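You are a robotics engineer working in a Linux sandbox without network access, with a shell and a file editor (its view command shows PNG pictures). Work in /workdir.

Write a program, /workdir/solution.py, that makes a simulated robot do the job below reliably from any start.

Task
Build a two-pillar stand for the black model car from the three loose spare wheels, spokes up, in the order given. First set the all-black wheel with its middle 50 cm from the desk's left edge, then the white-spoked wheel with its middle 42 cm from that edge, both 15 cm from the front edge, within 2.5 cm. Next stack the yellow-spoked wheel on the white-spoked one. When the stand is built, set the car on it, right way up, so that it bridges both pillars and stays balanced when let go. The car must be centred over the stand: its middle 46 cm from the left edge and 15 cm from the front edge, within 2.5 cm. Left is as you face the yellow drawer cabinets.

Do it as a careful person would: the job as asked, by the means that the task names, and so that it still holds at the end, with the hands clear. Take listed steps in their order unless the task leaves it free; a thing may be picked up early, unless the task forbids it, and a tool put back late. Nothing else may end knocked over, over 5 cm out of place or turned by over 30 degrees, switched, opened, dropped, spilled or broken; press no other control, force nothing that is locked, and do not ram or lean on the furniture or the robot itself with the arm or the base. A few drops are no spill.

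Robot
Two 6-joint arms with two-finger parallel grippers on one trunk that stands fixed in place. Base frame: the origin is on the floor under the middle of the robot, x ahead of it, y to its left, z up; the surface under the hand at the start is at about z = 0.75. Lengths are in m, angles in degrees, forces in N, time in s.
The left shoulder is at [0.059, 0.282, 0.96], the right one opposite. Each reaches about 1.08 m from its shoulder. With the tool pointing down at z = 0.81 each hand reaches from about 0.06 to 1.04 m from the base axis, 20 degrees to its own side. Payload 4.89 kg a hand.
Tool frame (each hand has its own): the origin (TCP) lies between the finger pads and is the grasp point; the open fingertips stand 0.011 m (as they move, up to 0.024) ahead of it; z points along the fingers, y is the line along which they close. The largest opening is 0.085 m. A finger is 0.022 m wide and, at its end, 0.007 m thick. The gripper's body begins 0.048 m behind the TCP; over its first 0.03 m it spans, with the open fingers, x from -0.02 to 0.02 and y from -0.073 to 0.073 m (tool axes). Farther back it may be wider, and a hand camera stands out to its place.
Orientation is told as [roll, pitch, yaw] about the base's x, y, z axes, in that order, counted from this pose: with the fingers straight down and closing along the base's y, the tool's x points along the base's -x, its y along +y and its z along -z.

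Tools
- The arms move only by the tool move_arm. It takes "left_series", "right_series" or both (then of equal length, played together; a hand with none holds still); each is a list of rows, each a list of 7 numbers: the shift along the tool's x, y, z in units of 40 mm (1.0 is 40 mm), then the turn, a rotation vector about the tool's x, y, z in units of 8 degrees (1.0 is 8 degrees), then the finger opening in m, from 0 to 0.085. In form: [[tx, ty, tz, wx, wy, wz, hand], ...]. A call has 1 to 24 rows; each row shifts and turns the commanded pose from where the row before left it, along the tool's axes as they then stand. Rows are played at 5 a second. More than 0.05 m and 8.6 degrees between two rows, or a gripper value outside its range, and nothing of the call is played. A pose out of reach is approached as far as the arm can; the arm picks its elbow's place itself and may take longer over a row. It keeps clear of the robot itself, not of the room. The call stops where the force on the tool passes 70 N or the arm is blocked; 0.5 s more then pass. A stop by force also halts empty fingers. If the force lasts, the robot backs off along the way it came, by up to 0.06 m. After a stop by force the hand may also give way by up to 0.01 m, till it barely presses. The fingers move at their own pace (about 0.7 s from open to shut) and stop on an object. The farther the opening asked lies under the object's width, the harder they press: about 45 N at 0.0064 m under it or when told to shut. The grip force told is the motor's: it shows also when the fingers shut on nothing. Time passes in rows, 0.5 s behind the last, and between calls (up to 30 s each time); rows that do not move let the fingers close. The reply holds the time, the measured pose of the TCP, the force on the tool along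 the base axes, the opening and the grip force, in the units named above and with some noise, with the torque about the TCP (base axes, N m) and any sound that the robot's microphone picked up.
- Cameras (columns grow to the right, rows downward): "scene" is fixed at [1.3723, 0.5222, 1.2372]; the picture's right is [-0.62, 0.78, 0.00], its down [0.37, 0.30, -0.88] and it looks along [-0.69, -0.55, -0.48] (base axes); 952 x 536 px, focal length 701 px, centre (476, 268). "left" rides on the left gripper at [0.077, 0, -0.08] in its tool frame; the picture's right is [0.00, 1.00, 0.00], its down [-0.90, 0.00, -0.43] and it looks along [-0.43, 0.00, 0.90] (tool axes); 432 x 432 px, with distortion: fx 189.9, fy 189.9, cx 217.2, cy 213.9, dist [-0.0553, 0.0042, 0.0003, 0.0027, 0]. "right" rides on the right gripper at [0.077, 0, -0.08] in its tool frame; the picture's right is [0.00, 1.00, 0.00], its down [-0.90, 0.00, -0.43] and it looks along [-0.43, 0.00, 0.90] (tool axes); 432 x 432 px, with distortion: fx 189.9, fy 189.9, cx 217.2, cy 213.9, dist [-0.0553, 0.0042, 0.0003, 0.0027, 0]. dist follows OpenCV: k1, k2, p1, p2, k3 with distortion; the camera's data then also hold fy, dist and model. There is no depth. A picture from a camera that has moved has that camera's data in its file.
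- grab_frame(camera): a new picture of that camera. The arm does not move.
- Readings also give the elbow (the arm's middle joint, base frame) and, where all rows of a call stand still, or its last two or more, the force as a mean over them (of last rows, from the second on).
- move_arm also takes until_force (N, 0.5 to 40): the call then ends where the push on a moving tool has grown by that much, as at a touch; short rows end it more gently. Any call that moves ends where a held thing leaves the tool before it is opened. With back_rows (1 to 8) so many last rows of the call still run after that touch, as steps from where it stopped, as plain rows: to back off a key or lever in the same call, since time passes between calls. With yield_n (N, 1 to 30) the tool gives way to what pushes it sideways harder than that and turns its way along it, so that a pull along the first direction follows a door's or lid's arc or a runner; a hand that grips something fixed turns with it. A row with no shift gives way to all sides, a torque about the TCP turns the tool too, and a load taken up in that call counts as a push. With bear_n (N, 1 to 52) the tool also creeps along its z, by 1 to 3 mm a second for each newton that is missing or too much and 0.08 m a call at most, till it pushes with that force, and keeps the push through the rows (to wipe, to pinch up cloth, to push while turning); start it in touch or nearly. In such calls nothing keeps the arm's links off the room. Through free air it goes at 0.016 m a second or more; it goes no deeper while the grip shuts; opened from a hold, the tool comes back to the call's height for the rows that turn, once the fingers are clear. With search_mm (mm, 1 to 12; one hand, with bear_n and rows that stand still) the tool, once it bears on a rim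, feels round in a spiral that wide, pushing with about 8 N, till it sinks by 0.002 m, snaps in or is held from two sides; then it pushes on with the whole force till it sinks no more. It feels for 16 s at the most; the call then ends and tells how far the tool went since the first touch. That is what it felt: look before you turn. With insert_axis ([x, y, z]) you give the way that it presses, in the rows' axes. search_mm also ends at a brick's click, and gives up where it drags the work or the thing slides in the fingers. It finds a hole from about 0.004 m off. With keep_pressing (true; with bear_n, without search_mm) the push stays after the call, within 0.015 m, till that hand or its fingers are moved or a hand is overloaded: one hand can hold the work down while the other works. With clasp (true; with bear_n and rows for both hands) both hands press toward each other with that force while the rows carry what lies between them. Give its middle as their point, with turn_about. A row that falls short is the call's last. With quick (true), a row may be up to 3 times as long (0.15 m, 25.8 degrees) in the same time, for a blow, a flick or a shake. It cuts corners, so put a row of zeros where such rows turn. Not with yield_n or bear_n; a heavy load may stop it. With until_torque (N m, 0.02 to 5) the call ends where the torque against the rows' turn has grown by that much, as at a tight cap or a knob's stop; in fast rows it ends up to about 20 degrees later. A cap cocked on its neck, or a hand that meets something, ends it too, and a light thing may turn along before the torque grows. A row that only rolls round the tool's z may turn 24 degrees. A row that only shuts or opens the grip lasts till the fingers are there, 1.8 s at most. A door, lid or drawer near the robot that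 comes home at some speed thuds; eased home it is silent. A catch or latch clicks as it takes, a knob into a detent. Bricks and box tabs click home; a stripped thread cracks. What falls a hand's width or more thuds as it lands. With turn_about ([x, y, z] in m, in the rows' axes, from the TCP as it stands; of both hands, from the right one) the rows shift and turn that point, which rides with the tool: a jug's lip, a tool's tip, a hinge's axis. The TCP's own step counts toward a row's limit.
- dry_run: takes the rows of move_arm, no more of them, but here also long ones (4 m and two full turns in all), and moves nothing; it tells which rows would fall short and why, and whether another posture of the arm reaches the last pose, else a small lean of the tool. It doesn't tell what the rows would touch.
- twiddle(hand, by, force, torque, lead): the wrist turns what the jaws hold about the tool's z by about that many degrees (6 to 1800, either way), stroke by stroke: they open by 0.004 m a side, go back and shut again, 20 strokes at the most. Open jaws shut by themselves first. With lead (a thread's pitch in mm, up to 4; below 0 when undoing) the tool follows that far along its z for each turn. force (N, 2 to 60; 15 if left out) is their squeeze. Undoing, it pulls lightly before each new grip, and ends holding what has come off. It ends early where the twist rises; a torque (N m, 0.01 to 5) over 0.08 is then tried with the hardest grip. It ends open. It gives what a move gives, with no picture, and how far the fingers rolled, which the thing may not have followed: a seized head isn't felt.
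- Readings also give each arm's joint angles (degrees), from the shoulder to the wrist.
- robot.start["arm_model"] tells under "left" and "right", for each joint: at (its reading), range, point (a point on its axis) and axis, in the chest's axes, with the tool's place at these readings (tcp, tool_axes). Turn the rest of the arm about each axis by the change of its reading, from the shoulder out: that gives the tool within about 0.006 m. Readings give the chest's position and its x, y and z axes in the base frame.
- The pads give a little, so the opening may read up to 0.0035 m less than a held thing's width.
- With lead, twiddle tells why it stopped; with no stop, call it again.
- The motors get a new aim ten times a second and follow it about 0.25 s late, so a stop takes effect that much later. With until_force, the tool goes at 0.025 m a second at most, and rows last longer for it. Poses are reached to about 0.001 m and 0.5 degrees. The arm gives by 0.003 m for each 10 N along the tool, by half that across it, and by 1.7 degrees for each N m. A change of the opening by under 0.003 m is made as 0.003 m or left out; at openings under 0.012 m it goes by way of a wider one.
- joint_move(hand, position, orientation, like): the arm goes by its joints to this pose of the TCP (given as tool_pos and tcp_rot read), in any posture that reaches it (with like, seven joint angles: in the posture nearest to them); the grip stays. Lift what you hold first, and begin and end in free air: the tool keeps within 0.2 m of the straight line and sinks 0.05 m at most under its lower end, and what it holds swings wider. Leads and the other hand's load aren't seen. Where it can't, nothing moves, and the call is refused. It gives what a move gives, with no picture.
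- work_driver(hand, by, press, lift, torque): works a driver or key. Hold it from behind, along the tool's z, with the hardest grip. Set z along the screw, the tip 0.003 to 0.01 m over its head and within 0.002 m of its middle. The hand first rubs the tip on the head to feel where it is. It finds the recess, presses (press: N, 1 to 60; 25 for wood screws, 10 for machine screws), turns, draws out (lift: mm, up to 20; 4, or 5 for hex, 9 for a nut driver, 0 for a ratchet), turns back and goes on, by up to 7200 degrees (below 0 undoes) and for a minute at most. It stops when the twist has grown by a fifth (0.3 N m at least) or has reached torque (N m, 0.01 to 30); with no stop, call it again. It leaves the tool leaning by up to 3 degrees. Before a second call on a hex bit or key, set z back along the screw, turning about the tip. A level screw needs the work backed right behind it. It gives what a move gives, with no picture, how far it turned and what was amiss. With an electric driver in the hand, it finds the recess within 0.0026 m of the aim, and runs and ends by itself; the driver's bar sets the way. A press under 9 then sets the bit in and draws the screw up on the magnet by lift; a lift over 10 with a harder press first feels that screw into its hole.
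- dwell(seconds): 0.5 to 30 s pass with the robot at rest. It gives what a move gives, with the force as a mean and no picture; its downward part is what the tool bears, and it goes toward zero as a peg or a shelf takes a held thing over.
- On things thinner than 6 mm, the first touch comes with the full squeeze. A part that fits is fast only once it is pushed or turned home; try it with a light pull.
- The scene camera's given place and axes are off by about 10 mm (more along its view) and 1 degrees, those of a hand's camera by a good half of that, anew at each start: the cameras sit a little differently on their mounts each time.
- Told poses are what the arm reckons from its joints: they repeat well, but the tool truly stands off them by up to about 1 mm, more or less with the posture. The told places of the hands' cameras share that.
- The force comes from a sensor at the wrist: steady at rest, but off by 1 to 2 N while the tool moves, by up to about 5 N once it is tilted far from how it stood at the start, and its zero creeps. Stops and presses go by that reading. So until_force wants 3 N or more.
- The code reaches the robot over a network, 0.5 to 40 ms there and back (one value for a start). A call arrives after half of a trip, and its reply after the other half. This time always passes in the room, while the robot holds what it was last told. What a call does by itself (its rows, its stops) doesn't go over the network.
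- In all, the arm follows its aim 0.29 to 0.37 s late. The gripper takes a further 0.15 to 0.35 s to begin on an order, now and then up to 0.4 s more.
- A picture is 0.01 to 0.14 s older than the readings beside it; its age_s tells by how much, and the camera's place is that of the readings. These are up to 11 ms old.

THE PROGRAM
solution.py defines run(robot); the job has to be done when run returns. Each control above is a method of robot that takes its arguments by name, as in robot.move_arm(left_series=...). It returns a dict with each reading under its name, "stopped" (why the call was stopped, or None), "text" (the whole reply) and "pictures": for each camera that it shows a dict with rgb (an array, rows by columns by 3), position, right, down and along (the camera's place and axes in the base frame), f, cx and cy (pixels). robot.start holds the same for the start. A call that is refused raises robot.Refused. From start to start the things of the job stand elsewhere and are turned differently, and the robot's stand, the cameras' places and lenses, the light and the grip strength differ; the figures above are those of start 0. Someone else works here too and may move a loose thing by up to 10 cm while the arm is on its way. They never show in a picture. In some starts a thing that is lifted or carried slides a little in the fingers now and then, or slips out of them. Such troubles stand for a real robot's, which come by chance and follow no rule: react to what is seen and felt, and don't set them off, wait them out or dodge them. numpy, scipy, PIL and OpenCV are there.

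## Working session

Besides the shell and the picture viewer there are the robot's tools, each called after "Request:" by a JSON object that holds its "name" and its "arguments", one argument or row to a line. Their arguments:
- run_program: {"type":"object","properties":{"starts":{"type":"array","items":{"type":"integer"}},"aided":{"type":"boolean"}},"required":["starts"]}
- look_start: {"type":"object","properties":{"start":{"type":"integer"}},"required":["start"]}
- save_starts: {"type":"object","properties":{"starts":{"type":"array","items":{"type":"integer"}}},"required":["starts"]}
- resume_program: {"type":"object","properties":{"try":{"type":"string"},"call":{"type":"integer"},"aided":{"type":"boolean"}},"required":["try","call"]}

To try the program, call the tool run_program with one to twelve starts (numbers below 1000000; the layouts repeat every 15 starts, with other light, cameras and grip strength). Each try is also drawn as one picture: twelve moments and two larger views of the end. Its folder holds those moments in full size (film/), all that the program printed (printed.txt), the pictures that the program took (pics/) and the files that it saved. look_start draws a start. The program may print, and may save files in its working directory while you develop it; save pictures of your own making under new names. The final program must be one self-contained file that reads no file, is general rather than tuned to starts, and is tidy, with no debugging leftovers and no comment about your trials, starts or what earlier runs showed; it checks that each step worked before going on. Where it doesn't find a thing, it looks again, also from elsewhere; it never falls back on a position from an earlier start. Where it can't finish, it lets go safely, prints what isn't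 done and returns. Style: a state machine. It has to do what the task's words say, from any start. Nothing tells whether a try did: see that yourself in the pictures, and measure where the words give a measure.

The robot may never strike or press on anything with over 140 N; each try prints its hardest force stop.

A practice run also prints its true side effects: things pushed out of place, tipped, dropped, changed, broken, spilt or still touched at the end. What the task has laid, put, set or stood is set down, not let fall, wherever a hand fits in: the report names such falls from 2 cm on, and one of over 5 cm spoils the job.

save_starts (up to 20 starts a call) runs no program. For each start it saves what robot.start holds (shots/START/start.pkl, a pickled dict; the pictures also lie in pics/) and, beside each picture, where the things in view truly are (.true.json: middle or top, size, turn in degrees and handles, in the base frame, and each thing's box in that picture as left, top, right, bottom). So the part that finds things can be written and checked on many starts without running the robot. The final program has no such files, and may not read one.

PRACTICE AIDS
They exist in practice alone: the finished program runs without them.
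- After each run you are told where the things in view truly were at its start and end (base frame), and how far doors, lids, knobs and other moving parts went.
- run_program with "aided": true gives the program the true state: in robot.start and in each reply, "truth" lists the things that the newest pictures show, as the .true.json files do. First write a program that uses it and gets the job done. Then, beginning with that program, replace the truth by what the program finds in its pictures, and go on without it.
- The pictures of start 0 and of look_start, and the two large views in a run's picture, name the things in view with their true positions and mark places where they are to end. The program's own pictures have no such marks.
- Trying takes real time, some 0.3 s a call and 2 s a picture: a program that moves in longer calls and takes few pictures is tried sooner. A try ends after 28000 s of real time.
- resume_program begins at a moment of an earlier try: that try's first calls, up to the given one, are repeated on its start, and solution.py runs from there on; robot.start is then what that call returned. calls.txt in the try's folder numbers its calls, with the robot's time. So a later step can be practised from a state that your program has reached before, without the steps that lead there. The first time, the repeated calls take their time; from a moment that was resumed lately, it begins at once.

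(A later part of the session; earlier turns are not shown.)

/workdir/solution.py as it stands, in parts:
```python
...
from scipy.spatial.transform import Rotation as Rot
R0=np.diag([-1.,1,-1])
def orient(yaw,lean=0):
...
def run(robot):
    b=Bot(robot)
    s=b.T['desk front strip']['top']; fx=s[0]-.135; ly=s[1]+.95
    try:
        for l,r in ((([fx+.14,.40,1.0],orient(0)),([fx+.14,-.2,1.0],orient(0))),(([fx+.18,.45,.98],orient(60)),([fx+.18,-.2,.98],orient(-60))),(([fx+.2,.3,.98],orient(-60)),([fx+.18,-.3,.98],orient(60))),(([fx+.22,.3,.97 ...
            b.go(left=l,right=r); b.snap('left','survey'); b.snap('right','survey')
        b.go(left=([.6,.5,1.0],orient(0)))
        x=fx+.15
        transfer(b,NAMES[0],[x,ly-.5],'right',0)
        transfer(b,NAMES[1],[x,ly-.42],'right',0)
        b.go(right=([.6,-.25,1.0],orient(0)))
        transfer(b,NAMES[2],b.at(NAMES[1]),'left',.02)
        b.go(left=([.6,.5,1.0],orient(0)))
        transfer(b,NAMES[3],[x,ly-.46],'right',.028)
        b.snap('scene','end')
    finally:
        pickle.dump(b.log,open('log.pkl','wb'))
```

Request:
{"name": "run_program", "arguments": {
  "starts": [0,2],
  "aided": true
}}

```text
start 0: the program ran to its end; ended at 119 s after 102 calls; force stops 0; side effects: none; picture: runs/003_start0/film.png
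truly, at the start (base frame, m): black wheel middle [0.818, -0.066, 0.767], turned 174.0 degrees; desk front strip top [0.755, -0.3, 0.75], turned -90.0 degrees; white spoked wheel middle [0.917, -0.02, 0.76], turned -90.0 degrees; yellow spoked wheel middle [0.917, 0.36, 0.76], turned -90.0 degrees; model car chassis middle [0.855, -0.339, 0.782], turned 0.0 degrees; rear left car wheel middle [0.806, -0.258, 0.773], turned to 0.0 degrees (shut 0.0, open 360.0); front left car wheel middle [0.806, -0.406, 0.773], turned to 0.0 degrees (shut 0.0, open 360.0); brake knob middle [0.966, -0.376, 0.909], turned to -0.0 degrees (shut -120.0, open 120.0); rear right car wheel middle [0.904, -0.258, 0.773], turned to 0.0 degrees (shut 0.0, open 360.0); front right car wheel middle [0.904, -0.406, 0.773], turned to 0.0 degrees (shut 0.0, open 360.0); transmitter middle [1.005, -0.331, 0.846], turned -121.0 degrees; throttle trigger middle [1.019, -0.307, 0.871], turned to 0.0 degrees (shut 0.0, open 22.0); steering servo middle [0.953, -0.206, 0.757], turned -68.0 degrees; bind plug middle [0.958, -0.164, 0.767], turned -78.0 degrees; receiver middle [0.941, -0.167, 0.757], turned -78.0 degrees; steering wheel middle [1.046, -0.325, 0.902], turned to -0.0 degrees (shut 0.0, open 35.0)
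truly, at the end (base frame, m): black wheel middle [0.773, 0.153, 0.767], turned -157.0 degrees; desk front strip top [0.755, -0.3, 0.75], turned -90.0 degrees; white spoked wheel middle [0.771, 0.23, 0.76], turned -65.0 degrees; yellow spoked wheel middle [0.771, 0.23, 0.78], turned -89.0 degrees; model car chassis middle [0.769, 0.18, 0.811], turned 0.0 degrees; front right car wheel middle [0.819, 0.114, 0.797], turned to 0.0 degrees (shut 0.0, open 360.0); front left car wheel middle [0.721, 0.113, 0.796], turned to -0.2 degrees (shut 0.0, open 360.0); rear right car wheel middle [0.818, 0.261, 0.808], turned to -0.1 degrees (shut 0.0, open 360.0); rear left car wheel middle [0.72, 0.261, 0.807], turned to -0.5 degrees (shut 0.0, open 360.0); green label pack middle [0.935, 0.13, 0.758], turned -90.0 degrees; green pack lead middle [0.935, 0.225, 0.753]; green pack plug middle [0.938, 0.28, 0.753], turned 4.0 degrees; gold label pack middle [0.99, 0.13, 0.758], turned -90.0 degrees; gold pack lead middle [0.99, 0.225, 0.753]; gold pack plug middle [0.993, 0.28, 0.753], turned 4.0 degrees; sealed label carton middle [0.817, 0.457, 0.765], turned -90.0 degrees
truly, parts that move: rear left car wheel turns from 0 (shut) to 360 (open) degrees: 0 at the start, -0.5 to 0 on the way, -0.5 at the end; front left car wheel turns from 0 (shut) to 360 (open) degrees: 0 at the start, -0.3 to 0 on the way, -0.2 at the end; brake knob turns from -120 (shut) to 120 (open) degrees: -0 at the start, -0 to -0 on the way, -0 at the end; rear right car wheel turns from 0 (shut) to 360 (open) degrees: 0 at the start, -0.3 to 0 on the way, -0.1 at the end; front right car wheel turns from 0 (shut) to 360 (open) degrees: 0 at the start, -0.3 to 0 on the way, 0 at the end; throttle trigger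 turns from 0 (shut) to 22 (open) degrees: 0 at the start, 0 to 0 on the way, 0 at the end; steering wheel turns from 0 (shut) to 35 (open) degrees: -0 at the start, -0 to -0 on the way, -0 at the end; steering rate knob turns from -120 (shut) to 120 (open) degrees: -0 at the start, -0 to -0 on the way, -0 at the end
pped model car chassis [('black', [0.773, 0.153, 0.767], -157.0, 0), ('white', [0.771, 0.23, 0.76], -65.0, 0), ('yello', [0.771, 0.23, 0.78], -90.0, 0), ('model', [0.854, -0.339, 0.782], 0.0, 0)]
right [ 0.855  -0.3333  0.8164] [0.8559, -0.3342, 0.8154] [-0.6, 8.1, -90.2] F [-0.1, 0.2, -3.9] [0.0, -0.03, -0.01] w 0.0679 44.9 elb 63.3 None 103.8 []
right dwell [0.8559, -0.3342, 0.8156] [-0.6, 8.1, -90.2] F [-0.4, 0.0, -3.7] [0.03, -0.08, -0.01] w 0.0679 44.7 elb 63.3 None 105.3 []
  snap lifted model car chassis [('black', [0.773, 0.153, 0.767], -157.0, 0), ('white', [0.771, 0.23, 0.76], -65.0, 0), ('yello', [0.771, 0.23, 0.78], -90.0, 0), ('model', [0.856, -0.34, 0.826], 0.0, 1)]
right [0.77   0.1871 0.8164] [0.7685, 0.1871, 0.8157] [0.4, 12.5, -89.7] F [-0.4, -0.5, -2.9] [0.07, -0.1, -0.02] w 0.0679 44.9 elb 27.7 None 110.4 []
  snap over model car chassis [('black', [0.773, 0.153, 0.767], -157.0, 0), ('white', [0.771, 0.23, 0.76], -65.0, 0), ('yello', [0.771, 0.23, 0.78], -90.0, 0), ('model', [0.769, 0.18, 0.826], 0.0, 5)]
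right [0.77   0.1871 0.7953] [0.7696, 0.1866, 0.8015] [0.0, 12.3, -89.8] F [-0.1, 0.1, -1.8] [0.03, -0.05, -0.01] w 0.0679 45.0 elb 26.9 stopped in row 11 (right hand): the force on the tool changed by as much as was asked; the commanded pose now lies on the row's line, as far along as the tool got 113.2 []
right dwell [0.7696, 0.1866, 0.8016] [0.0, 12.3, -89.8] F [-0.1, 0.1, -2.2] [0.0, -0.01, 0.0] w 0.0679 44.7 elb 26.9 None 114.8 []
  snap set model car chassis [('black', [0.773, 0.153, 0.767], -157.0, 0), ('white', [0.771, 0.23, 0.76], -65.0, 0), ('yello', [0.771, 0.23, 0.78], -89.0, 0), ('model', [0.77, 0.18, 0.811], 0.0, 4)]
right grip [0.7696, 0.1866, 0.8016] [0.0, 12.3, -89.8] F [-0.2, -0.1, -0.4] [-0.02, -0.04, -0.01] w 0.0851 0.0 elb 26.9 None 116.1 []
right [0.77   0.1871 0.8593] [0.7695, 0.1877, 0.8584] [0.0, 12.2, -90.3] F [-0.4, -0.4, -0.5] [0.04, -0.09, -0.03] w 0.0851 0.0 elb 22.1 None 117.3 []
right [0.77   0.17   0.9374] [0.7705, 0.1701, 0.938] [-0.2, 12.1, -89.9] F [-0.2, 0.3, 0.1] [-0.07, -0.04, -0.02] w 0.0851 0.1 elb 15.5 None 118.7 []
  snap placed model car chassis [('black', [0.773, 0.153, 0.767], -157.0, 0), ('white', [0.771, 0.23, 0.76], -65.0, 0), ('yello', [0.771, 0.23, 0.78], -89.0, 1), ('model', [0.769, 0.18, 0.811], 0.0, 4)]
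  snap end [('black', [0.773, 0.153, 0.767], -157.0, 0), ('white', [0.771, 0.23, 0.76], -65.0, 0), ('yello', [0.771, 0.23, 0.78], -89.0, 1), ('model', [0.769, 0.18, 0.811], 0.0, 4)]

start 2: the program ran to its end; ended at 115 s after 100 calls; force stops 0; side effects: none; picture: runs/003_start2/film.png
truly, at the start (base frame, m): black wheel middle [0.644, -0.034, 0.767], turned 85.0 degrees; desk front strip top [0.655, -0.3, 0.75], turned -90.0 degrees; white spoked wheel middle [0.773, -0.017, 0.76], turned 150.0 degrees; yellow spoked wheel middle [0.752, 0.163, 0.76], turned -99.0 degrees; model car chassis middle [0.691, -0.298, 0.782], turned 0.0 degrees; sealed label carton middle [0.66, 0.457, 0.765], turned -90.0 degrees; rear left car wheel middle [0.642, -0.217, 0.773], turned to 0.0 degrees (shut 0.0, open 360.0); rear right car wheel middle [0.74, -0.217, 0.773], turned to 0.0 degrees (shut 0.0, open 360.0); steering trim knob middle [0.889, -0.338, 0.929], turned to -0.0 degrees (shut -120.0, open 120.0); steering rate knob middle [0.877, -0.357, 0.919], turned to -0.0 degrees (shut -120.0, open 120.0); brake knob middle [0.866, -0.376, 0.909], turned to -0.0 degrees (shut -120.0, open 120.0); throttle trim knob middle [0.906, -0.348, 0.929], turned to -0.0 degrees (shut -120.0, open 120.0); throttle rate knob middle [0.894, -0.367, 0.919], turned to -0.0 degrees (shut -120.0, open 120.0); front left car wheel middle [0.642, -0.365, 0.773], turned to 0.0 degrees (shut 0.0, open 360.0); bind loop middle [0.876, -0.162, 0.783]; bind plug middle [0.858, -0.164, 0.767], turned -78.0 degrees
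truly, at the end (base frame, m): black wheel middle [0.671, 0.149, 0.767], turned 109.0 degrees; desk front strip top [0.655, -0.3, 0.75], turned -90.0 degrees; white spoked wheel middle [0.67, 0.231, 0.76], turned -178.0 degrees; yellow spoked wheel middle [0.671, 0.231, 0.78], turned -99.0 degrees; model car chassis middle [0.673, 0.18, 0.811], turned 0.0 degrees; rear left car wheel middle [0.624, 0.262, 0.808], turned to -0.2 degrees (shut 0.0, open 360.0); rear right car wheel middle [0.722, 0.262, 0.807], turned to -0.1 degrees (shut 0.0, open 360.0); front left car wheel middle [0.624, 0.114, 0.798], turned to -0.0 degrees (shut 0.0, open 360.0); front right car wheel middle [0.722, 0.114, 0.797], turned to 0.2 degrees (shut 0.0, open 360.0); sealed label carton middle [0.66, 0.457, 0.765], turned -90.0 degrees; green label pack middle [0.835, 0.13, 0.758], turned -90.0 degrees; green pack lead middle [0.835, 0.225, 0.753]; green pack plug middle [0.838, 0.28, 0.753], turned 4.0 degrees; gold label pack middle [0.89, 0.13, 0.758], turned -90.0 degrees; gold pack lead middle [0.89, 0.225, 0.753]; gold pack plug middle [0.893, 0.28, 0.753], turned 4.0 degrees
truly, parts that move: rear left car wheel turns from 0 (shut) to 360 (open) degrees: 0 at the start, -0.2 to 0 on the way, -0.2 at the end; rear right car wheel turns from 0 (shut) to 360 (open) degrees: 0 at the start, -0.1 to 0 on the way, -0.1 at the end; steering trim knob turns from -120 (shut) to 120 (open) degrees: -0 at the start, -0 to -0 on the way, -0 at the end; steering rate knob turns from -120 (shut) to 120 (open) degrees: -0 at the start, -0 to -0 on the way, -0 at the end; brake knob turns from -120 (shut) to 120 (open) degrees: -0 at the start, -0 to -0 on the way, -0 at the end; throttle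 trim knob turns from -120 (shut) to 120 (open) degrees: -0 at the start, -0 to -0 on the way, -0 at the end; throttle rate knob turns from -120 (shut) to 120 (open) degrees: -0 at the start, -0 to -0 on the way, -0 at the end; front left car wheel turns from 0 (shut) to 360 (open) degrees: 0 at the start, 0 to 0 on the way, -0 at the end
]
  snap gripped model car chassis [('black', [0.671, 0.149, 0.767], 109.0, 0), ('white', [0.67, 0.231, 0.76], -178.0, 0), ('yello', [0.671, 0.231, 0.78], -99.0, 0), ('model', [0.69, -0.298, 0.783], 0.0, 0)]
right [ 0.691  -0.291   0.8151] [0.6915, -0.2914, 0.8146] [0.0, -0.2, -89.7] F [-0.4, 0.1, -2.7] [0.01, -0.06, -0.01] w 0.068 44.4 elb 97.4 None 102.0 []
right dwell [0.6914, -0.2914, 0.8144] [-0.1, -0.2, -89.7] F [-0.6, -0.2, -2.6] [0.06, -0.1, -0.01] w 0.068 45.2 elb 97.4 None 103.5 []
  snap lifted model car chassis [('black', [0.671, 0.149, 0.767], 109.0, 0), ('white', [0.67, 0.231, 0.76], -178.0, 0), ('yello', [0.671, 0.231, 0.78], -99.0, 0), ('model', [0.691, -0.298, 0.827], 0.0, 0)]
right [0.67   0.1885 0.8151] [0.6722, 0.1887, 0.8153] [0.1, 4.6, -90.3] F [0.6, -0.1, -2.7] [0.13, 0.04, 0.01] w 0.066 45.0 elb 48.8 None 108.3 []
  snap over model car chassis [('black', [0.671, 0.149, 0.767], 109.0, 0), ('white', [0.67, 0.231, 0.76], -178.0, 0), ('yello', [0.671, 0.231, 0.78], -99.0, 0), ('model', [0.672, 0.181, 0.814], 0.0, 7)]
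right [0.67   0.1885 0.794 ] [0.6721, 0.1881, 0.8144] [0.3, 4.0, -90.4] F [-0.2, -0.1, -1.2] [-0.02, -0.03, 0.01] w 0.066 44.7 elb 48.5 stopped in row 4 (right hand): the force on the tool changed by as much as was asked; the commanded pose now lies on the row's line, as far along as the tool got 109.6 []
right dwell [0.6722, 0.1882, 0.8146] [0.3, 4.1, -90.4] F [0.2, -0.1, -2.1] [0.03, 0.03, 0.02] w 0.066 44.6 elb 48.5 None 111.2 []
  snap set model car chassis [('black', [0.671, 0.149, 0.767], 109.0, 0), ('white', [0.67, 0.231, 0.76], -178.0, 0), ('yello', [0.671, 0.231, 0.78], -99.0, 0), ('model', [0.672, 0.181, 0.814], 0.0, 6)]
right grip [0.6722, 0.1882, 0.8146] [0.3, 4.1, -89.9] F [0.6, -0.2, 0.6] [0.01, 0.07, 0.02] w 0.0851 0.0 elb 48.5 None 112.5 []
right [0.67   0.1885 0.858 ] [0.6694, 0.189, 0.8578] [-0.1, 4.4, -90.4] F [0.4, -0.3, 1.2] [0.01, 0.05, -0.01] w 0.0851 0.0 elb 46.7 None 113.8 []
right [0.67   0.1825 0.9378] [0.6703, 0.1817, 0.938] [0.1, 4.5, -89.9] F [0.4, -0.3, 0.2] [0.04, 0.06, -0.02] w 0.0851 0.1 elb 41.6 None 115.1 []
  snap placed model car chassis [('black', [0.671, 0.149, 0.767], 109.0, 0), ('white', [0.67, 0.231, 0.76], -178.0, 0), ('yello', [0.671, 0.231, 0.78], -99.0, 0), ('model', [0.673, 0.18, 0.811], 0.0, 4)]
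  snap end [('black', [0.671, 0.149, 0.767], 109.0, 0), ('white', [0.67, 0.231, 0.76], -178.0, 0), ('yello', [0.671, 0.231, 0.78], -99.0, 0), ('model', [0.673, 0.18, 0.811], 0.0, 4)]
```

```bash
cd /workdir; sed -e 's/\[(.model.*)\]//' runs/003_start2/printed.txt | sed -n '17,85p' | cut -c1-210 | grep -v "snap \(hover\|near\|down\|gripped\|set\)"
```

```text
left [0.6 0.5 1. ] [0.6001, 0.5002, 0.9994] [-0.2, -0.3, -0.2] F [0.0, -0.5, 0.0] [0.08, -0.01, -0.01] w 0.0851 0.0 elb 102.4 None 12.5 []
black wheel lean 0
right [ 0.644  -0.034   0.9693] [0.6435, -0.0343, 0.9689] [-0.5, -0.3, 20.1] F [-0.5, -0.2, 0.3] [0.03, -0.05, 0.0] w 0.0851 0.0 elb 77.6 None 14.1 []
right [ 0.644  -0.034   0.9046] [0.6441, -0.0333, 0.9051] [0.3, 0.3, 20.1] F [-0.4, 0.3, -0.4] [-0.04, -0.07, 0.01] w 0.0851 0.1 elb 81.9 None 15.2 []
right [ 0.644  -0.034   0.8196] [0.6442, -0.0344, 0.8193] [0.1, -0.2, 19.6] F [-0.4, 0.0, 0.5] [-0.01, -0.05, 0.01] w 0.0704 0.1 elb 86.7 None 16.5 []
right [ 0.644  -0.034   0.7746] [0.6437, -0.034, 0.7742] [-0.1, 0.2, 20.1] F [0.2, 0.2, 0.9] [-0.03, 0.04, 0.01] w 0.0704 0.0 elb 87.5 None 19.0 []
right grip [0.6438, -0.0341, 0.7742] [-0.1, 0.2, 20.1] F [0.9, 0.6, 1.4] [-0.09, 0.09, 0.0] w 0.0455 44.5 elb 87.5 None 20.4 []
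right [ 0.644  -0.034   0.7946] [0.6441, -0.0331, 0.7952] [0.2, -0.2, 20.1] F [0.2, -0.5, -0.5] [0.06, 0.0, -0.02] w 0.0455 44.7 elb 87.3 None 21.7 []
right dwell [0.6441, -0.0332, 0.7952] [0.1, -0.1, 20.1] F [0.0, -0.4, -0.4] [0.06, -0.01, -0.01] w 0.0455 45.6 elb 87.3 None 23.2 []
  snap lifted black wheel [('black', [0.644, -0.034, 0.788], 85.0, 1), ('white', [0.773, -0.017, 0.76], 150.0, 0), ('yello', [0.752, 0.163, 0.76], -99.0, 0), ('model', [0.691, -0.298, 0.782], 0.0, 0)]
right [0.67   0.15   0.7946] [0.67, 0.1496, 0.7943] [-0.1, -0.3, 44.9] F [0.0, -0.8, 0.2] [0.12, -0.02, 0.0] w 0.0455 44.7 elb 54.5 None 25.6 []
  snap over black wheel [('black', [0.671, 0.149, 0.787], 109.0, 1), ('white', [0.773, -0.017, 0.76], 150.0, 0), ('yello', [0.752, 0.163, 0.76], -99.0, 0), ('model', [0.691, -0.298, 0.782], 0.0, 0)]
right [0.67   0.15   0.7706] [0.6701, 0.1496, 0.7743] [-0.1, 0.2, 44.9] F [0.8, 0.1, 1.0] [-0.01, 0.09, 0.01] w 0.0455 45.0 elb 54.2 stopped in row 12 (right hand): the force on the tool changed by as much as w
right dwell [0.6701, 0.1496, 0.7743] [-0.2, 0.2, 44.9] F [0.5, 0.1, 0.5] [-0.01, 0.08, 0.01] w 0.0455 44.4 elb 54.2 None 30.3 []
right grip [0.6701, 0.1496, 0.7743] [-0.2, 0.3, 44.9] F [0.3, 0.0, 0.2] [-0.01, 0.04, 0.0] w 0.0651 0.0 elb 54.2 None 31.6 []
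right [0.67   0.15   0.8346] [0.6703, 0.1497, 0.8346] [0.4, -0.3, 44.9] F [0.7, -0.2, -0.6] [0.01, 0.1, -0.01] w 0.0651 0.1 elb 52.8 None 33.1 []
right [0.67   0.15   0.9146] [0.6698, 0.15, 0.9143] [-0.2, 0.2, 45.4] F [0.5, 0.4, -0.8] [-0.05, 0.07, -0.02] w 0.0651 0.0 elb 46.5 None 34.4 []
  snap placed black wheel [('black', [0.671, 0.149, 0.767], 109.0, 0), ('white', [0.773, -0.017, 0.76], 150.0, 0), ('yello', [0.752, 0.163, 0.76], -99.0, 0), ('model', [0.691, -0.298, 0.782], 0.0, 0)]
white spoked wheel lean 0
right [ 0.773  -0.017   0.9143] [0.7724, -0.0169, 0.9147] [0.1, 0.1, 20.0] F [-0.6, 0.0, 1.0] [-0.03, -0.09, -0.01] w 0.0851 0.0 elb 51.8 None 36.1 []
right [ 0.773  -0.017   0.9046] [0.773, -0.0167, 0.9045] [-0.1, 0.0, 19.9] F [0.4, -0.4, 0.5] [0.05, 0.06, 0.0] w 0.0851 0.0 elb 52.7 None 37.0 []
right [ 0.773  -0.017   0.8196] [0.7735, -0.0166, 0.8193] [-0.1, 0.1, 19.9] F [-0.5, 0.0, 1.1] [0.0, -0.07, 0.02] w 0.07 0.0 elb 57.6 None 38.4 []
right [ 0.773  -0.017   0.7746] [0.7735, -0.017, 0.7745] [-0.1, 0.0, 19.9] F [0.4, -1.0, 0.8] [0.13, 0.06, 0.02] w 0.07 0.0 elb 59.1 None 40.9 []
right grip [0.7734, -0.017, 0.7748] [0.2, -0.4, 19.9] F [-0.9, 0.0, 1.0] [0.07, -0.12, 0.01] w 0.046 45.0 elb 59.7 None 42.4 []
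right [ 0.773  -0.017   0.8196] [0.7728, -0.017, 0.8197] [-0.1, 0.1, 19.9] F [0.0, -0.8, -0.5] [0.1, 0.01, -0.03] w 0.046 45.0 elb 57.8 None 44.2 []
right dwell [0.7729, -0.0169, 0.8198] [-0.1, 0.0, 19.9] F [-0.1, -0.6, -0.2] [0.08, -0.01, -0.02] w 0.046 44.7 elb 57.8 None 45.7 []
  snap lifted white spoked wheel [('black', [0.671, 0.149, 0.767], 109.0, 0), ('white', [0.773, -0.018, 0.805], 150.0, 1), ('yello', [0.752, 0.163, 0.76], -99.0, 0), ('model', [0.691, -0.298, 0.782], 0.0, 0)]
right [0.67   0.23   0.8196] [0.668, 0.2292, 0.8195] [0.3, 0.3, 45.3] F [-0.5, -0.4, -0.3] [0.05, -0.09, -0.01] w 0.0455 44.2 elb 31.1 None 48.6 []
  snap over white spoked wheel [('black', [0.671, 0.149, 0.767], 109.0, 0), ('white', [0.668, 0.229, 0.805], -178.0, 1), ('yello', [0.752, 0.163, 0.76], -99.0, 0), ('model', [0.691, -0.298, 0.782], 0.0, 0)]
right [0.67   0.23   0.7706] [0.6704, 0.2312, 0.7744] [0.0, -0.1, 45.2] F [0.4, 0.3, 1.6] [-0.02, 0.06, 0.0] w 0.0455 45.4 elb 32.5 stopped in row 24 (right hand): the force on the tool changed by as much as wa
right dwell [0.6704, 0.2312, 0.7744] [0.0, -0.1, 45.2] F [0.4, -0.4, 0.9] [0.05, 0.05, 0.0] w 0.0455 44.7 elb 32.5 None 56.2 []
right grip [0.6704, 0.2312, 0.7744] [0.0, -0.1, 45.2] F [0.3, -0.3, 0.7] [0.04, 0.04, 0.0] w 0.0651 0.0 elb 32.5 None 57.8 []
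right [0.67   0.23   0.8346] [0.6701, 0.2297, 0.8346] [0.0, -0.1, 44.7] F [0.0, -0.2, 0.4] [0.02, 0.01, -0.03] w 0.0651 0.0 elb 29.8 None 59.3 []
right [0.67   0.23   0.9146] [0.6693, 0.2311, 0.9144] [-0.1, 0.3, 45.2] F [-0.7, -0.3, -0.1] [0.04, -0.07, -0.02] w 0.0651 0.1 elb 17.9 None 60.6 []
  snap placed white spoked wheel [('black', [0.671, 0.149, 0.767], 109.0, 0), ('white', [0.67, 0.231, 0.76], -178.0, 0), ('yello', [0.752, 0.163, 0.76], -99.0, 0), ('model', [0.691, -0.298, 0.782], 0.0, 0)]
right [ 0.6  -0.25  1.  ] [0.5988, -0.2507, 0.9989] [0.3, -0.2, -0.1] F [-0.1, -0.2, 0.2] [0.01, 0.0, -0.01] w 0.0651 0.1 elb 99.5 None 63.9 []
yellow spoked wheel lean 0
left [0.752  0.163  0.9994] [0.7519, 0.1627, 0.9993] [0.1, 0.0, -0.2] F [-0.3, 0.6, -0.3] [-0.11, -0.03, 0.01] w 0.0851 0.0 elb 65.8 None 66.8 []
left [0.752  0.163  0.9046] [0.7521, 0.1629, 0.905] [0.0, 0.0, 0.3] F [-0.4, -0.1, 0.0] [0.01, -0.07, 0.02] w 0.0851 0.0 elb 73.9 None 68.1 []
left [0.752  0.163  0.8196] [0.7521, 0.1632, 0.8189] [-0.2, -0.1, -0.2] F [0.0, -0.1, 0.1] [-0.01, -0.03, 0.01] w 0.0704 0.0 elb 78.4 None 69.4 []
left [0.752  0.163  0.7746] [0.752, 0.1628, 0.7748] [0.0, 0.2, 0.2] F [0.3, -0.1, 0.0] [0.02, 0.05, 0.01] w 0.0704 0.1 elb 79.3 None 71.9 []
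left grip [0.752, 0.1628, 0.7749] [0.0, 0.2, 0.2] F [0.1, -0.2, 0.4] [0.01, 0.01, 0.01] w 0.0451 44.6 elb 79.3 None 73.5 []
left [0.752  0.163  0.8196] [0.7521, 0.1628, 0.8188] [0.0, 0.2, 0.2] F [0.3, 0.0, -0.7] [-0.01, 0.04, -0.02] w 0.0451 45.0 elb 78.1 None 75.2 []
left dwell [0.752, 0.1628, 0.8188] [0.0, 0.2, 0.2] F [0.1, -0.1, -0.6] [0.0, 0.0, -0.02] w 0.0451 45.4 elb 78.1 None 76.7 []
  snap lifted yellow spoked wheel [('black', [0.671, 0.149, 0.767], 109.0, 0), ('white', [0.67, 0.231, 0.76], -178.0, 0), ('yello', [0.752, 0.163, 0.804], -99.0, 0), ('model', [0.691, -0.298, 0.782], 0.0, 0)]
left [0.67   0.231  0.8196] [0.6701, 0.2315, 0.8193] [0.3, -0.2, -0.3] F [0.2, -0.1, -0.5] [0.0, 0.0, -0.02] w 0.0451 45.0 elb 98.6 None 78.5 []
  snap over yellow spoked wheel [('black', [0.671, 0.149, 0.767], 109.0, 0), ('white', [0.67, 0.231, 0.76], -178.0, 0), ('yello', [0.67, 0.231, 0.805], -99.0, 0), ('model', [0.691, -0.298, 0.782], 0.0, 0)]
left [0.67   0.231  0.7906] [0.6707, 0.2315, 0.7951] [-0.1, -0.2, 0.0] F [0.1, 0.0, 1.0] [-0.04, 0.01, 0.01] w 0.0451 44.7 elb 99.3 stopped in row 15 (left hand): the force on the tool changed by as much as was
left dwell [0.6707, 0.2315, 0.7952] [-0.1, -0.3, 0.0] F [0.2, 0.2, 0.8] [-0.07, 0.03, 0.0] w 0.0451 44.7 elb 99.4 None 83.8 []
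left grip [0.6707, 0.2315, 0.7952] [-0.1, -0.3, 0.0] F [0.1, 0.2, 0.2] [-0.08, 0.01, 0.01] w 0.0651 0.0 elb 99.4 None 85.1 []
left [0.67   0.231  0.8546] [0.6696, 0.231, 0.8534] [-0.2, 0.3, 0.0] F [-0.1, -0.8, -0.3] [0.1, -0.02, -0.01] w 0.0651 0.0 elb 96.9 None 86.4 []
left [0.67   0.231  0.9346] [0.6696, 0.231, 0.9352] [0.2, 0.0, 0.0] F [0.3, -0.5, -0.4] [0.07, 0.03, -0.02] w 0.0651 0.1 elb 92.1 None 87.7 []
  snap placed yellow spoked wheel [('black', [0.671, 0.149, 0.767], 109.0, 0), ('white', [0.67, 0.231, 0.76], -178.0, 0), ('yello', [0.671, 0.231, 0.78], -99.0, 0), ('model', [0.691, -0.298, 0.782], 0.0, 0)]
left [0.6 0.5 1. ] [0.6001, 0.5001, 1.0] [0.0, -0.1, 0.0] F [0.2, -0.4, 0.0] [0.05, 0.0, 0.01] w 0.0651 0.0 elb 102.3 None 90.1 []
```

View /workdir/runs/003_start2/film.png

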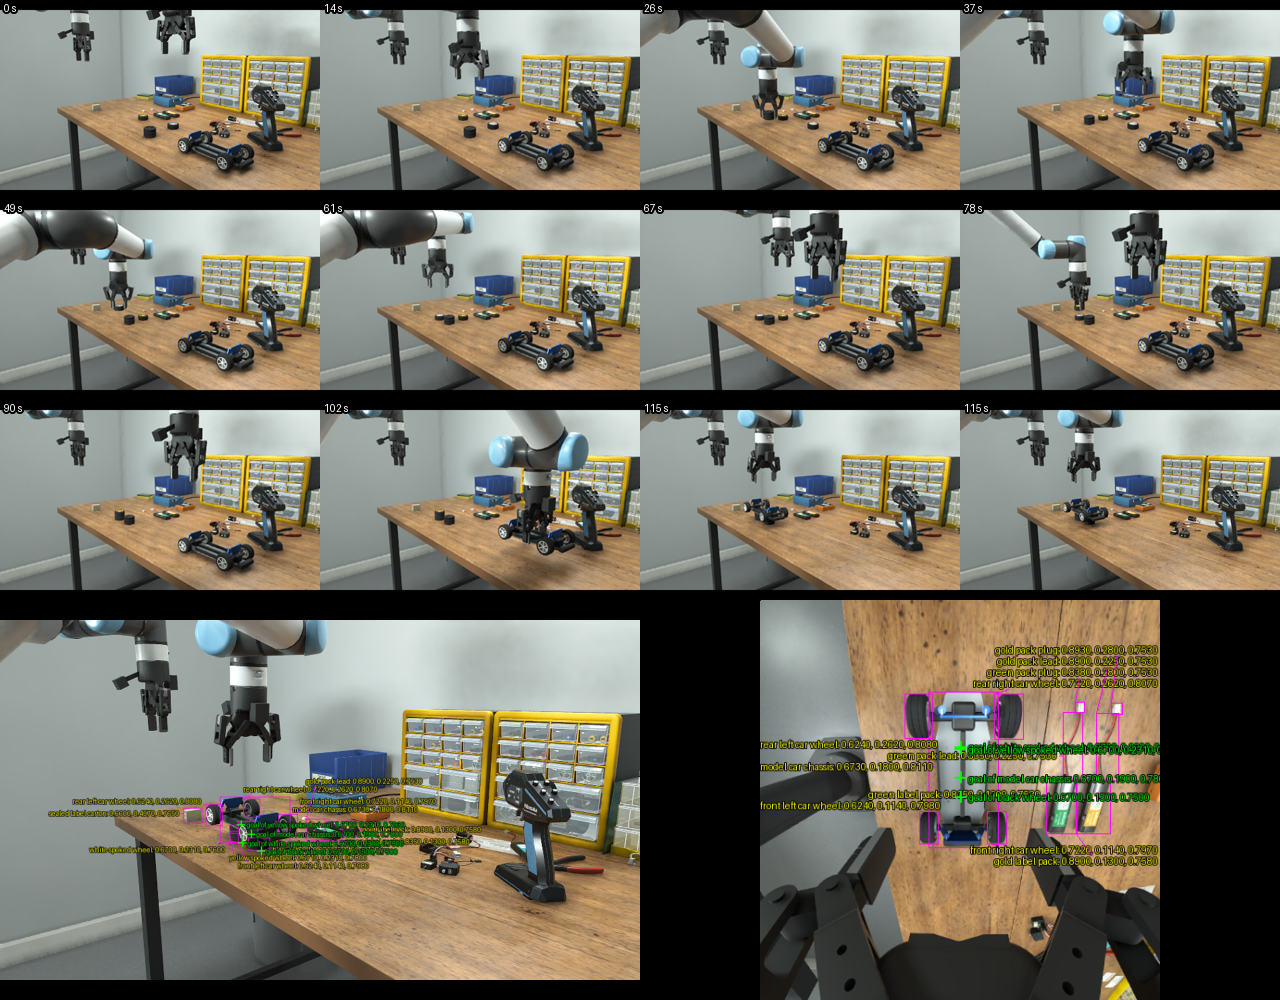

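```bash
cd /workdir; python3 - <<'E'
s=open('solution.py').read()
s=s.replace("R0=np.diag","LOG=[]\ndef print(*a): LOG.append(' '.join(str(x) for x in a))\nR0=np.diag",1)
s=s.replace("        pickle.dump(b.log,open('log.pkl','wb'))","        pickle.dump(b.log,open('log.pkl','wb')); open('log.txt','w').write('\\n'.join(LOG))")
open('solution.py','w').write(s)
E
cp solution.py proto.py
```

```text
(no output)
```

Request:
{"name": "run_program", "arguments": {
  "starts": [1,4,5,6,7,8,9,10,11,12,13,14],
  "aided": true
}}

```text
start 1: the program ran to its end; ended at 119 s after 105 calls; force stops 0; side effects: none; picture: runs/004_start1/film.png
truly, at the start (base frame, m): black wheel middle [0.749, -0.082, 0.767], turned -126.0 degrees; desk front strip top [0.705, -0.35, 0.75], turned -90.0 degrees; white spoked wheel middle [0.878, -0.07, 0.76], turned -90.0 degrees; yellow spoked wheel middle [0.872, 0.303, 0.76], turned 38.0 degrees; model car chassis middle [0.781, -0.304, 0.782], turned 0.0 degrees; rear left car wheel middle [0.732, -0.223, 0.773], turned to 0.0 degrees (shut 0.0, open 360.0); front left car wheel middle [0.732, -0.371, 0.773], turned to 0.0 degrees (shut 0.0, open 360.0); rear right car wheel middle [0.83, -0.223, 0.773], turned to 0.0 degrees (shut 0.0, open 360.0); steering rate knob middle [0.927, -0.407, 0.919], turned to -0.0 degrees (shut -120.0, open 120.0); steering trim knob middle [0.939, -0.388, 0.929], turned to -0.0 degrees (shut -120.0, open 120.0); brake knob middle [0.916, -0.426, 0.909], turned to -0.0 degrees (shut -120.0, open 120.0); front right car wheel middle [0.83, -0.371, 0.773], turned to 0.0 degrees (shut 0.0, open 360.0); sealed label carton middle [0.778, 0.407, 0.765], turned -90.0 degrees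; throttle rate knob middle [0.944, -0.417, 0.919], turned to -0.0 degrees (shut -120.0, open 120.0); throttle trim knob middle [0.956, -0.398, 0.929], turned to -0.0 degrees (shut -120.0, open 120.0); servo spline middle [0.887, -0.259, 0.757], turned to -0.0 degrees (shut -60.0, open 60.0)
truly, at the end (base frame, m): black wheel middle [0.721, 0.099, 0.767], turned -100.0 degrees; desk front strip top [0.705, -0.35, 0.75], turned -90.0 degrees; white spoked wheel middle [0.722, 0.18, 0.76], turned -64.0 degrees; yellow spoked wheel middle [0.722, 0.18, 0.78], turned 39.0 degrees; model car chassis middle [0.72, 0.131, 0.811], turned 0.0 degrees; rear right car wheel middle [0.769, 0.212, 0.808], turned to -1.8 degrees (shut 0.0, open 360.0); rear left car wheel middle [0.671, 0.212, 0.807], turned to -0.1 degrees (shut 0.0, open 360.0); front right car wheel middle [0.769, 0.065, 0.797], turned to 0.4 degrees (shut 0.0, open 360.0); front left car wheel middle [0.671, 0.065, 0.797], turned to 0.5 degrees (shut 0.0, open 360.0); green label pack middle [0.885, 0.08, 0.758], turned -90.0 degrees; green pack lead middle [0.885, 0.175, 0.753]; green pack plug middle [0.888, 0.23, 0.753], turned 4.0 degrees; gold label pack middle [0.94, 0.08, 0.758], turned -90.0 degrees; gold pack lead middle [0.94, 0.175, 0.753]; gold pack plug middle [0.943, 0.23, 0.753], turned 4.0 degrees; sealed label carton middle [0.778, 0.407, 0.765], turned -90.0 degrees
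truly, parts that move: rear left car wheel turns from 0 (shut) to 360 (open) degrees: 0 at the start, -0.1 to 0.1 on the way, -0.1 at the end; front left car wheel turns from 0 (shut) to 360 (open) degrees: 0 at the start, 0 to 0.7 on the way, 0.5 at the end; rear right car wheel turns from 0 (shut) to 360 (open) degrees: 0 at the start, -1.8 to 0 on the way, -1.8 at the end; steering rate knob turns from -120 (shut) to 120 (open) degrees: -0 at the start, -0 to -0 on the way, -0 at the end; steering trim knob turns from -120 (shut) to 120 (open) degrees: -0 at the start, -0 to -0 on the way, -0 at the end; brake knob turns from -120 (shut) to 120 (open) degrees: -0 at the start, -0 to -0 on the way, -0 at the end; front right car wheel turns from 0 (shut) to 360 (open) degrees: 0 at the start, 0 to 0.5 on the way, 0.4 at the end; throttle rate knob turns from -120 (shut) to 120 (open) degrees: -0 at the start, -0 to -0 on the way, -0 at the end

start 4: the program ran to its end; ended at 128 s after 117 calls; force stops 0; side effects: none; picture: runs/004_start4/film.png
truly, at the start (base frame, m): black wheel middle [0.703, -0.05, 0.767], turned -90.0 degrees; desk front strip top [0.705, -0.3, 0.75], turned -90.0 degrees; white spoked wheel middle [0.799, -0.03, 0.76], turned -144.0 degrees; yellow spoked wheel middle [0.817, 0.232, 0.76], turned 76.0 degrees; model car chassis middle [0.719, -0.259, 0.782], turned 0.0 degrees; rear left car wheel middle [0.67, -0.178, 0.773], turned to 0.0 degrees (shut 0.0, open 360.0); front left car wheel middle [0.67, -0.326, 0.773], turned to 0.0 degrees (shut 0.0, open 360.0); rear right car wheel middle [0.768, -0.178, 0.773], turned to 0.0 degrees (shut 0.0, open 360.0); sealed label carton middle [0.713,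 0.457, 0.765], turned -90.0 degrees; front right car wheel middle [0.768, -0.326, 0.773], turned to 0.0 degrees (shut 0.0, open 360.0); steering trim knob middle [0.939, -0.338, 0.929], turned to -0.0 degrees (shut -120.0, open 120.0); steering rate knob middle [0.927, -0.357, 0.919], turned to -0.0 degrees (shut -120.0, open 120.0); brake knob middle [0.916, -0.376, 0.909], turned to -0.0 degrees (shut -120.0, open 120.0); bind plug middle [0.908, -0.164, 0.767], turned -78.0 degrees; receiver middle [0.891, -0.167, 0.757], turned -78.0 degrees; bind loop middle [0.926, -0.162, 0.783]
truly, at the end (base frame, m): black wheel middle [0.72, 0.15, 0.767], turned -65.0 degrees; desk front strip top [0.705, -0.3, 0.75], turned -90.0 degrees; white spoked wheel middle [0.72, 0.231, 0.76], turned -119.0 degrees; yellow spoked wheel middle [0.72, 0.231, 0.78], turned 76.0 degrees; model car chassis middle [0.72, 0.181, 0.811], turned 0.0 degrees; rear left car wheel middle [0.671, 0.262, 0.808], turned to -10.1 degrees (shut 0.0, open 360.0); rear right car wheel middle [0.769, 0.263, 0.807], turned to -10.0 degrees (shut 0.0, open 360.0); front left car wheel middle [0.672, 0.114, 0.797], turned to -10.1 degrees (shut 0.0, open 360.0); front right car wheel middle [0.77, 0.115, 0.797], turned to -9.0 degrees (shut 0.0, open 360.0); green label pack middle [0.885, 0.13, 0.758], turned -90.0 degrees; green pack lead middle [0.885, 0.225, 0.753]; sealed label carton middle [0.713, 0.457, 0.765], turned -90.0 degrees; green pack plug middle [0.888, 0.28, 0.753], turned 4.0 degrees; gold label pack middle [0.94, 0.13, 0.758], turned -90.0 degrees; gold pack lead middle [0.94, 0.225, 0.753]; gold pack plug middle [0.943, 0.28, 0.753], turned 4.0 degrees
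truly, parts that move: rear left car wheel turns from 0 (shut) to 360 (open) degrees: 0 at the start, -10.2 to 0 on the way, -10.1 at the end; front left car wheel turns from 0 (shut) to 360 (open) degrees: 0 at the start, -10.4 to 0 on the way, -10.1 at the end; rear right car wheel turns from 0 (shut) to 360 (open) degrees: 0 at the start, -10 to 0 on the way, -10 at the end; front right car wheel turns from 0 (shut) to 360 (open) degrees: 0 at the start, -9.8 to 0.5 on the way, -9 at the end; steering trim knob turns from -120 (shut) to 120 (open) degrees: -0 at the start, -0 to -0 on the way, -0 at the end; steering rate knob turns from -120 (shut) to 120 (open) degrees: -0 at the start, -0 to -0 on the way, -0 at the end; brake knob turns from -120 (shut) to 120 (open) degrees: -0 at the start, -0 to -0 on the way, -0 at the end; throttle trigger turns from 0 (shut) to 22 (open) degrees: 0 at the start, 0 to 0 on the way, 0 at the end

start 5: the program ran to its end; ended at 115 s after 104 calls; force stops 0; side effects: none; picture: runs/004_start5/film.png
truly, at the start (base frame, m): black wheel middle [0.746, -0.1, 0.767], turned -90.0 degrees; desk front strip top [0.705, -0.35, 0.75], turned -90.0 degrees; white spoked wheel middle [0.833, -0.08, 0.76], turned -139.0 degrees; yellow spoked wheel middle [0.811, 0.204, 0.76], turned 101.0 degrees; model car chassis middle [0.776, -0.307, 0.782], turned 0.0 degrees; sealed label carton middle [0.756, 0.407, 0.765], turned -90.0 degrees; rear left car wheel middle [0.727, -0.226, 0.773], turned to 0.0 degrees (shut 0.0, open 360.0); front left car wheel middle [0.727, -0.374, 0.773], turned to 0.0 degrees (shut 0.0, open 360.0); rear right car wheel middle [0.825, -0.226, 0.773], turned to 0.0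 degrees (shut 0.0, open 360.0); green pack plug middle [0.888, 0.23, 0.753], turned 4.0 degrees; front right car wheel middle [0.825, -0.374, 0.773], turned to 0.0 degrees (shut 0.0, open 360.0); steering trim knob middle [0.939, -0.388, 0.929], turned to -0.0 degrees (shut -120.0, open 120.0); green pack lead middle [0.885, 0.175, 0.753]; steering rate knob middle [0.927, -0.407, 0.919], turned to -0.0 degrees (shut -120.0, open 120.0); brake knob middle [0.916, -0.426, 0.909], turned to -0.0 degrees (shut -120.0, open 120.0); gold pack plug middle [0.943, 0.23, 0.753], turned 4.0 degrees
truly, at the end (base frame, m): black wheel middle [0.721, 0.099, 0.767], turned -62.0 degrees; desk front strip top [0.705, -0.35, 0.75], turned -90.0 degrees; white spoked wheel middle [0.721, 0.179, 0.76], turned -115.0 degrees; yellow spoked wheel middle [0.721, 0.179, 0.78], turned 101.0 degrees; model car chassis middle [0.721, 0.13, 0.811], turned 0.0 degrees; rear left car wheel middle [0.672, 0.212, 0.807], turned to -11.0 degrees (shut 0.0, open 360.0); rear right car wheel middle [0.77, 0.212, 0.808], turned to -19.6 degrees (shut 0.0, open 360.0); front left car wheel middle [0.671, 0.065, 0.797], turned to -10.5 degrees (shut 0.0, open 360.0); front right car wheel middle [0.769, 0.064, 0.797], turned to -9.6 degrees (shut 0.0, open 360.0); green label pack middle [0.885, 0.08, 0.758], turned -90.0 degrees; green pack lead middle [0.885, 0.175, 0.753]; green pack plug middle [0.888, 0.23, 0.753], turned 4.0 degrees; gold label pack middle [0.94, 0.08, 0.758], turned -90.0 degrees; gold pack lead middle [0.94, 0.175, 0.753]; sealed label carton middle [0.756, 0.407, 0.765], turned -90.0 degrees; gold pack plug middle [0.943, 0.23, 0.753], turned 4.0 degrees
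truly, parts that move: rear left car wheel turns from 0 (shut) to 360 (open) degrees: 0 at the start, -11 to 0 on the way, -11 at the end; front left car wheel turns from 0 (shut) to 360 (open) degrees: 0 at the start, -10.7 to 0 on the way, -10.5 at the end; rear right car wheel turns from 0 (shut) to 360 (open) degrees: 0 at the start, -19.7 to 0 on the way, -19.6 at the end; front right car wheel turns from 0 (shut) to 360 (open) degrees: 0 at the start, -9.6 to 0 on the way, -9.6 at the end; steering trim knob turns from -120 (shut) to 120 (open) degrees: -0 at the start, -0 to -0 on the way, -0 at the end; steering rate knob turns from -120 (shut) to 120 (open) degrees: -0 at the start, -0 to -0 on the way, -0 at the end; brake knob turns from -120 (shut) to 120 (open) degrees: -0 at the start, -0 to -0 on the way, -0 at the end; throttle trim knob turns from -120 (shut) to 120 (open) degrees: -0 at the start, -0 to -0 on the way, -0 at the end

start 6: the program ran to its end; ended at 132 s after 117 calls; force stops 0; side effects: none; picture: runs/004_start6/film.png
truly, at the start (base frame, m): black wheel middle [0.791, -0.089, 0.767], turned -113.0 degrees; desk front strip top [0.705, -0.35, 0.75], turned -90.0 degrees; white spoked wheel middle [0.879, -0.07, 0.76], turned -90.0 degrees; yellow spoked wheel middle [0.891, 0.274, 0.76], turned 72.0 degrees; model car chassis middle [0.818, -0.257, 0.782], turned 0.0 degrees; rear left car wheel middle [0.769, -0.176, 0.773], turned to 0.0 degrees (shut 0.0, open 360.0); front left car wheel middle [0.769, -0.324, 0.773], turned to 0.0 degrees (shut 0.0, open 360.0); rear right car wheel middle [0.867, -0.176, 0.773], turned to 0.0 degrees (shut 0.0, open 360.0); sealed label carton middle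 [0.779, 0.407, 0.765], turned -90.0 degrees; front right car wheel middle [0.867, -0.324, 0.773], turned to 0.0 degrees (shut 0.0, open 360.0)
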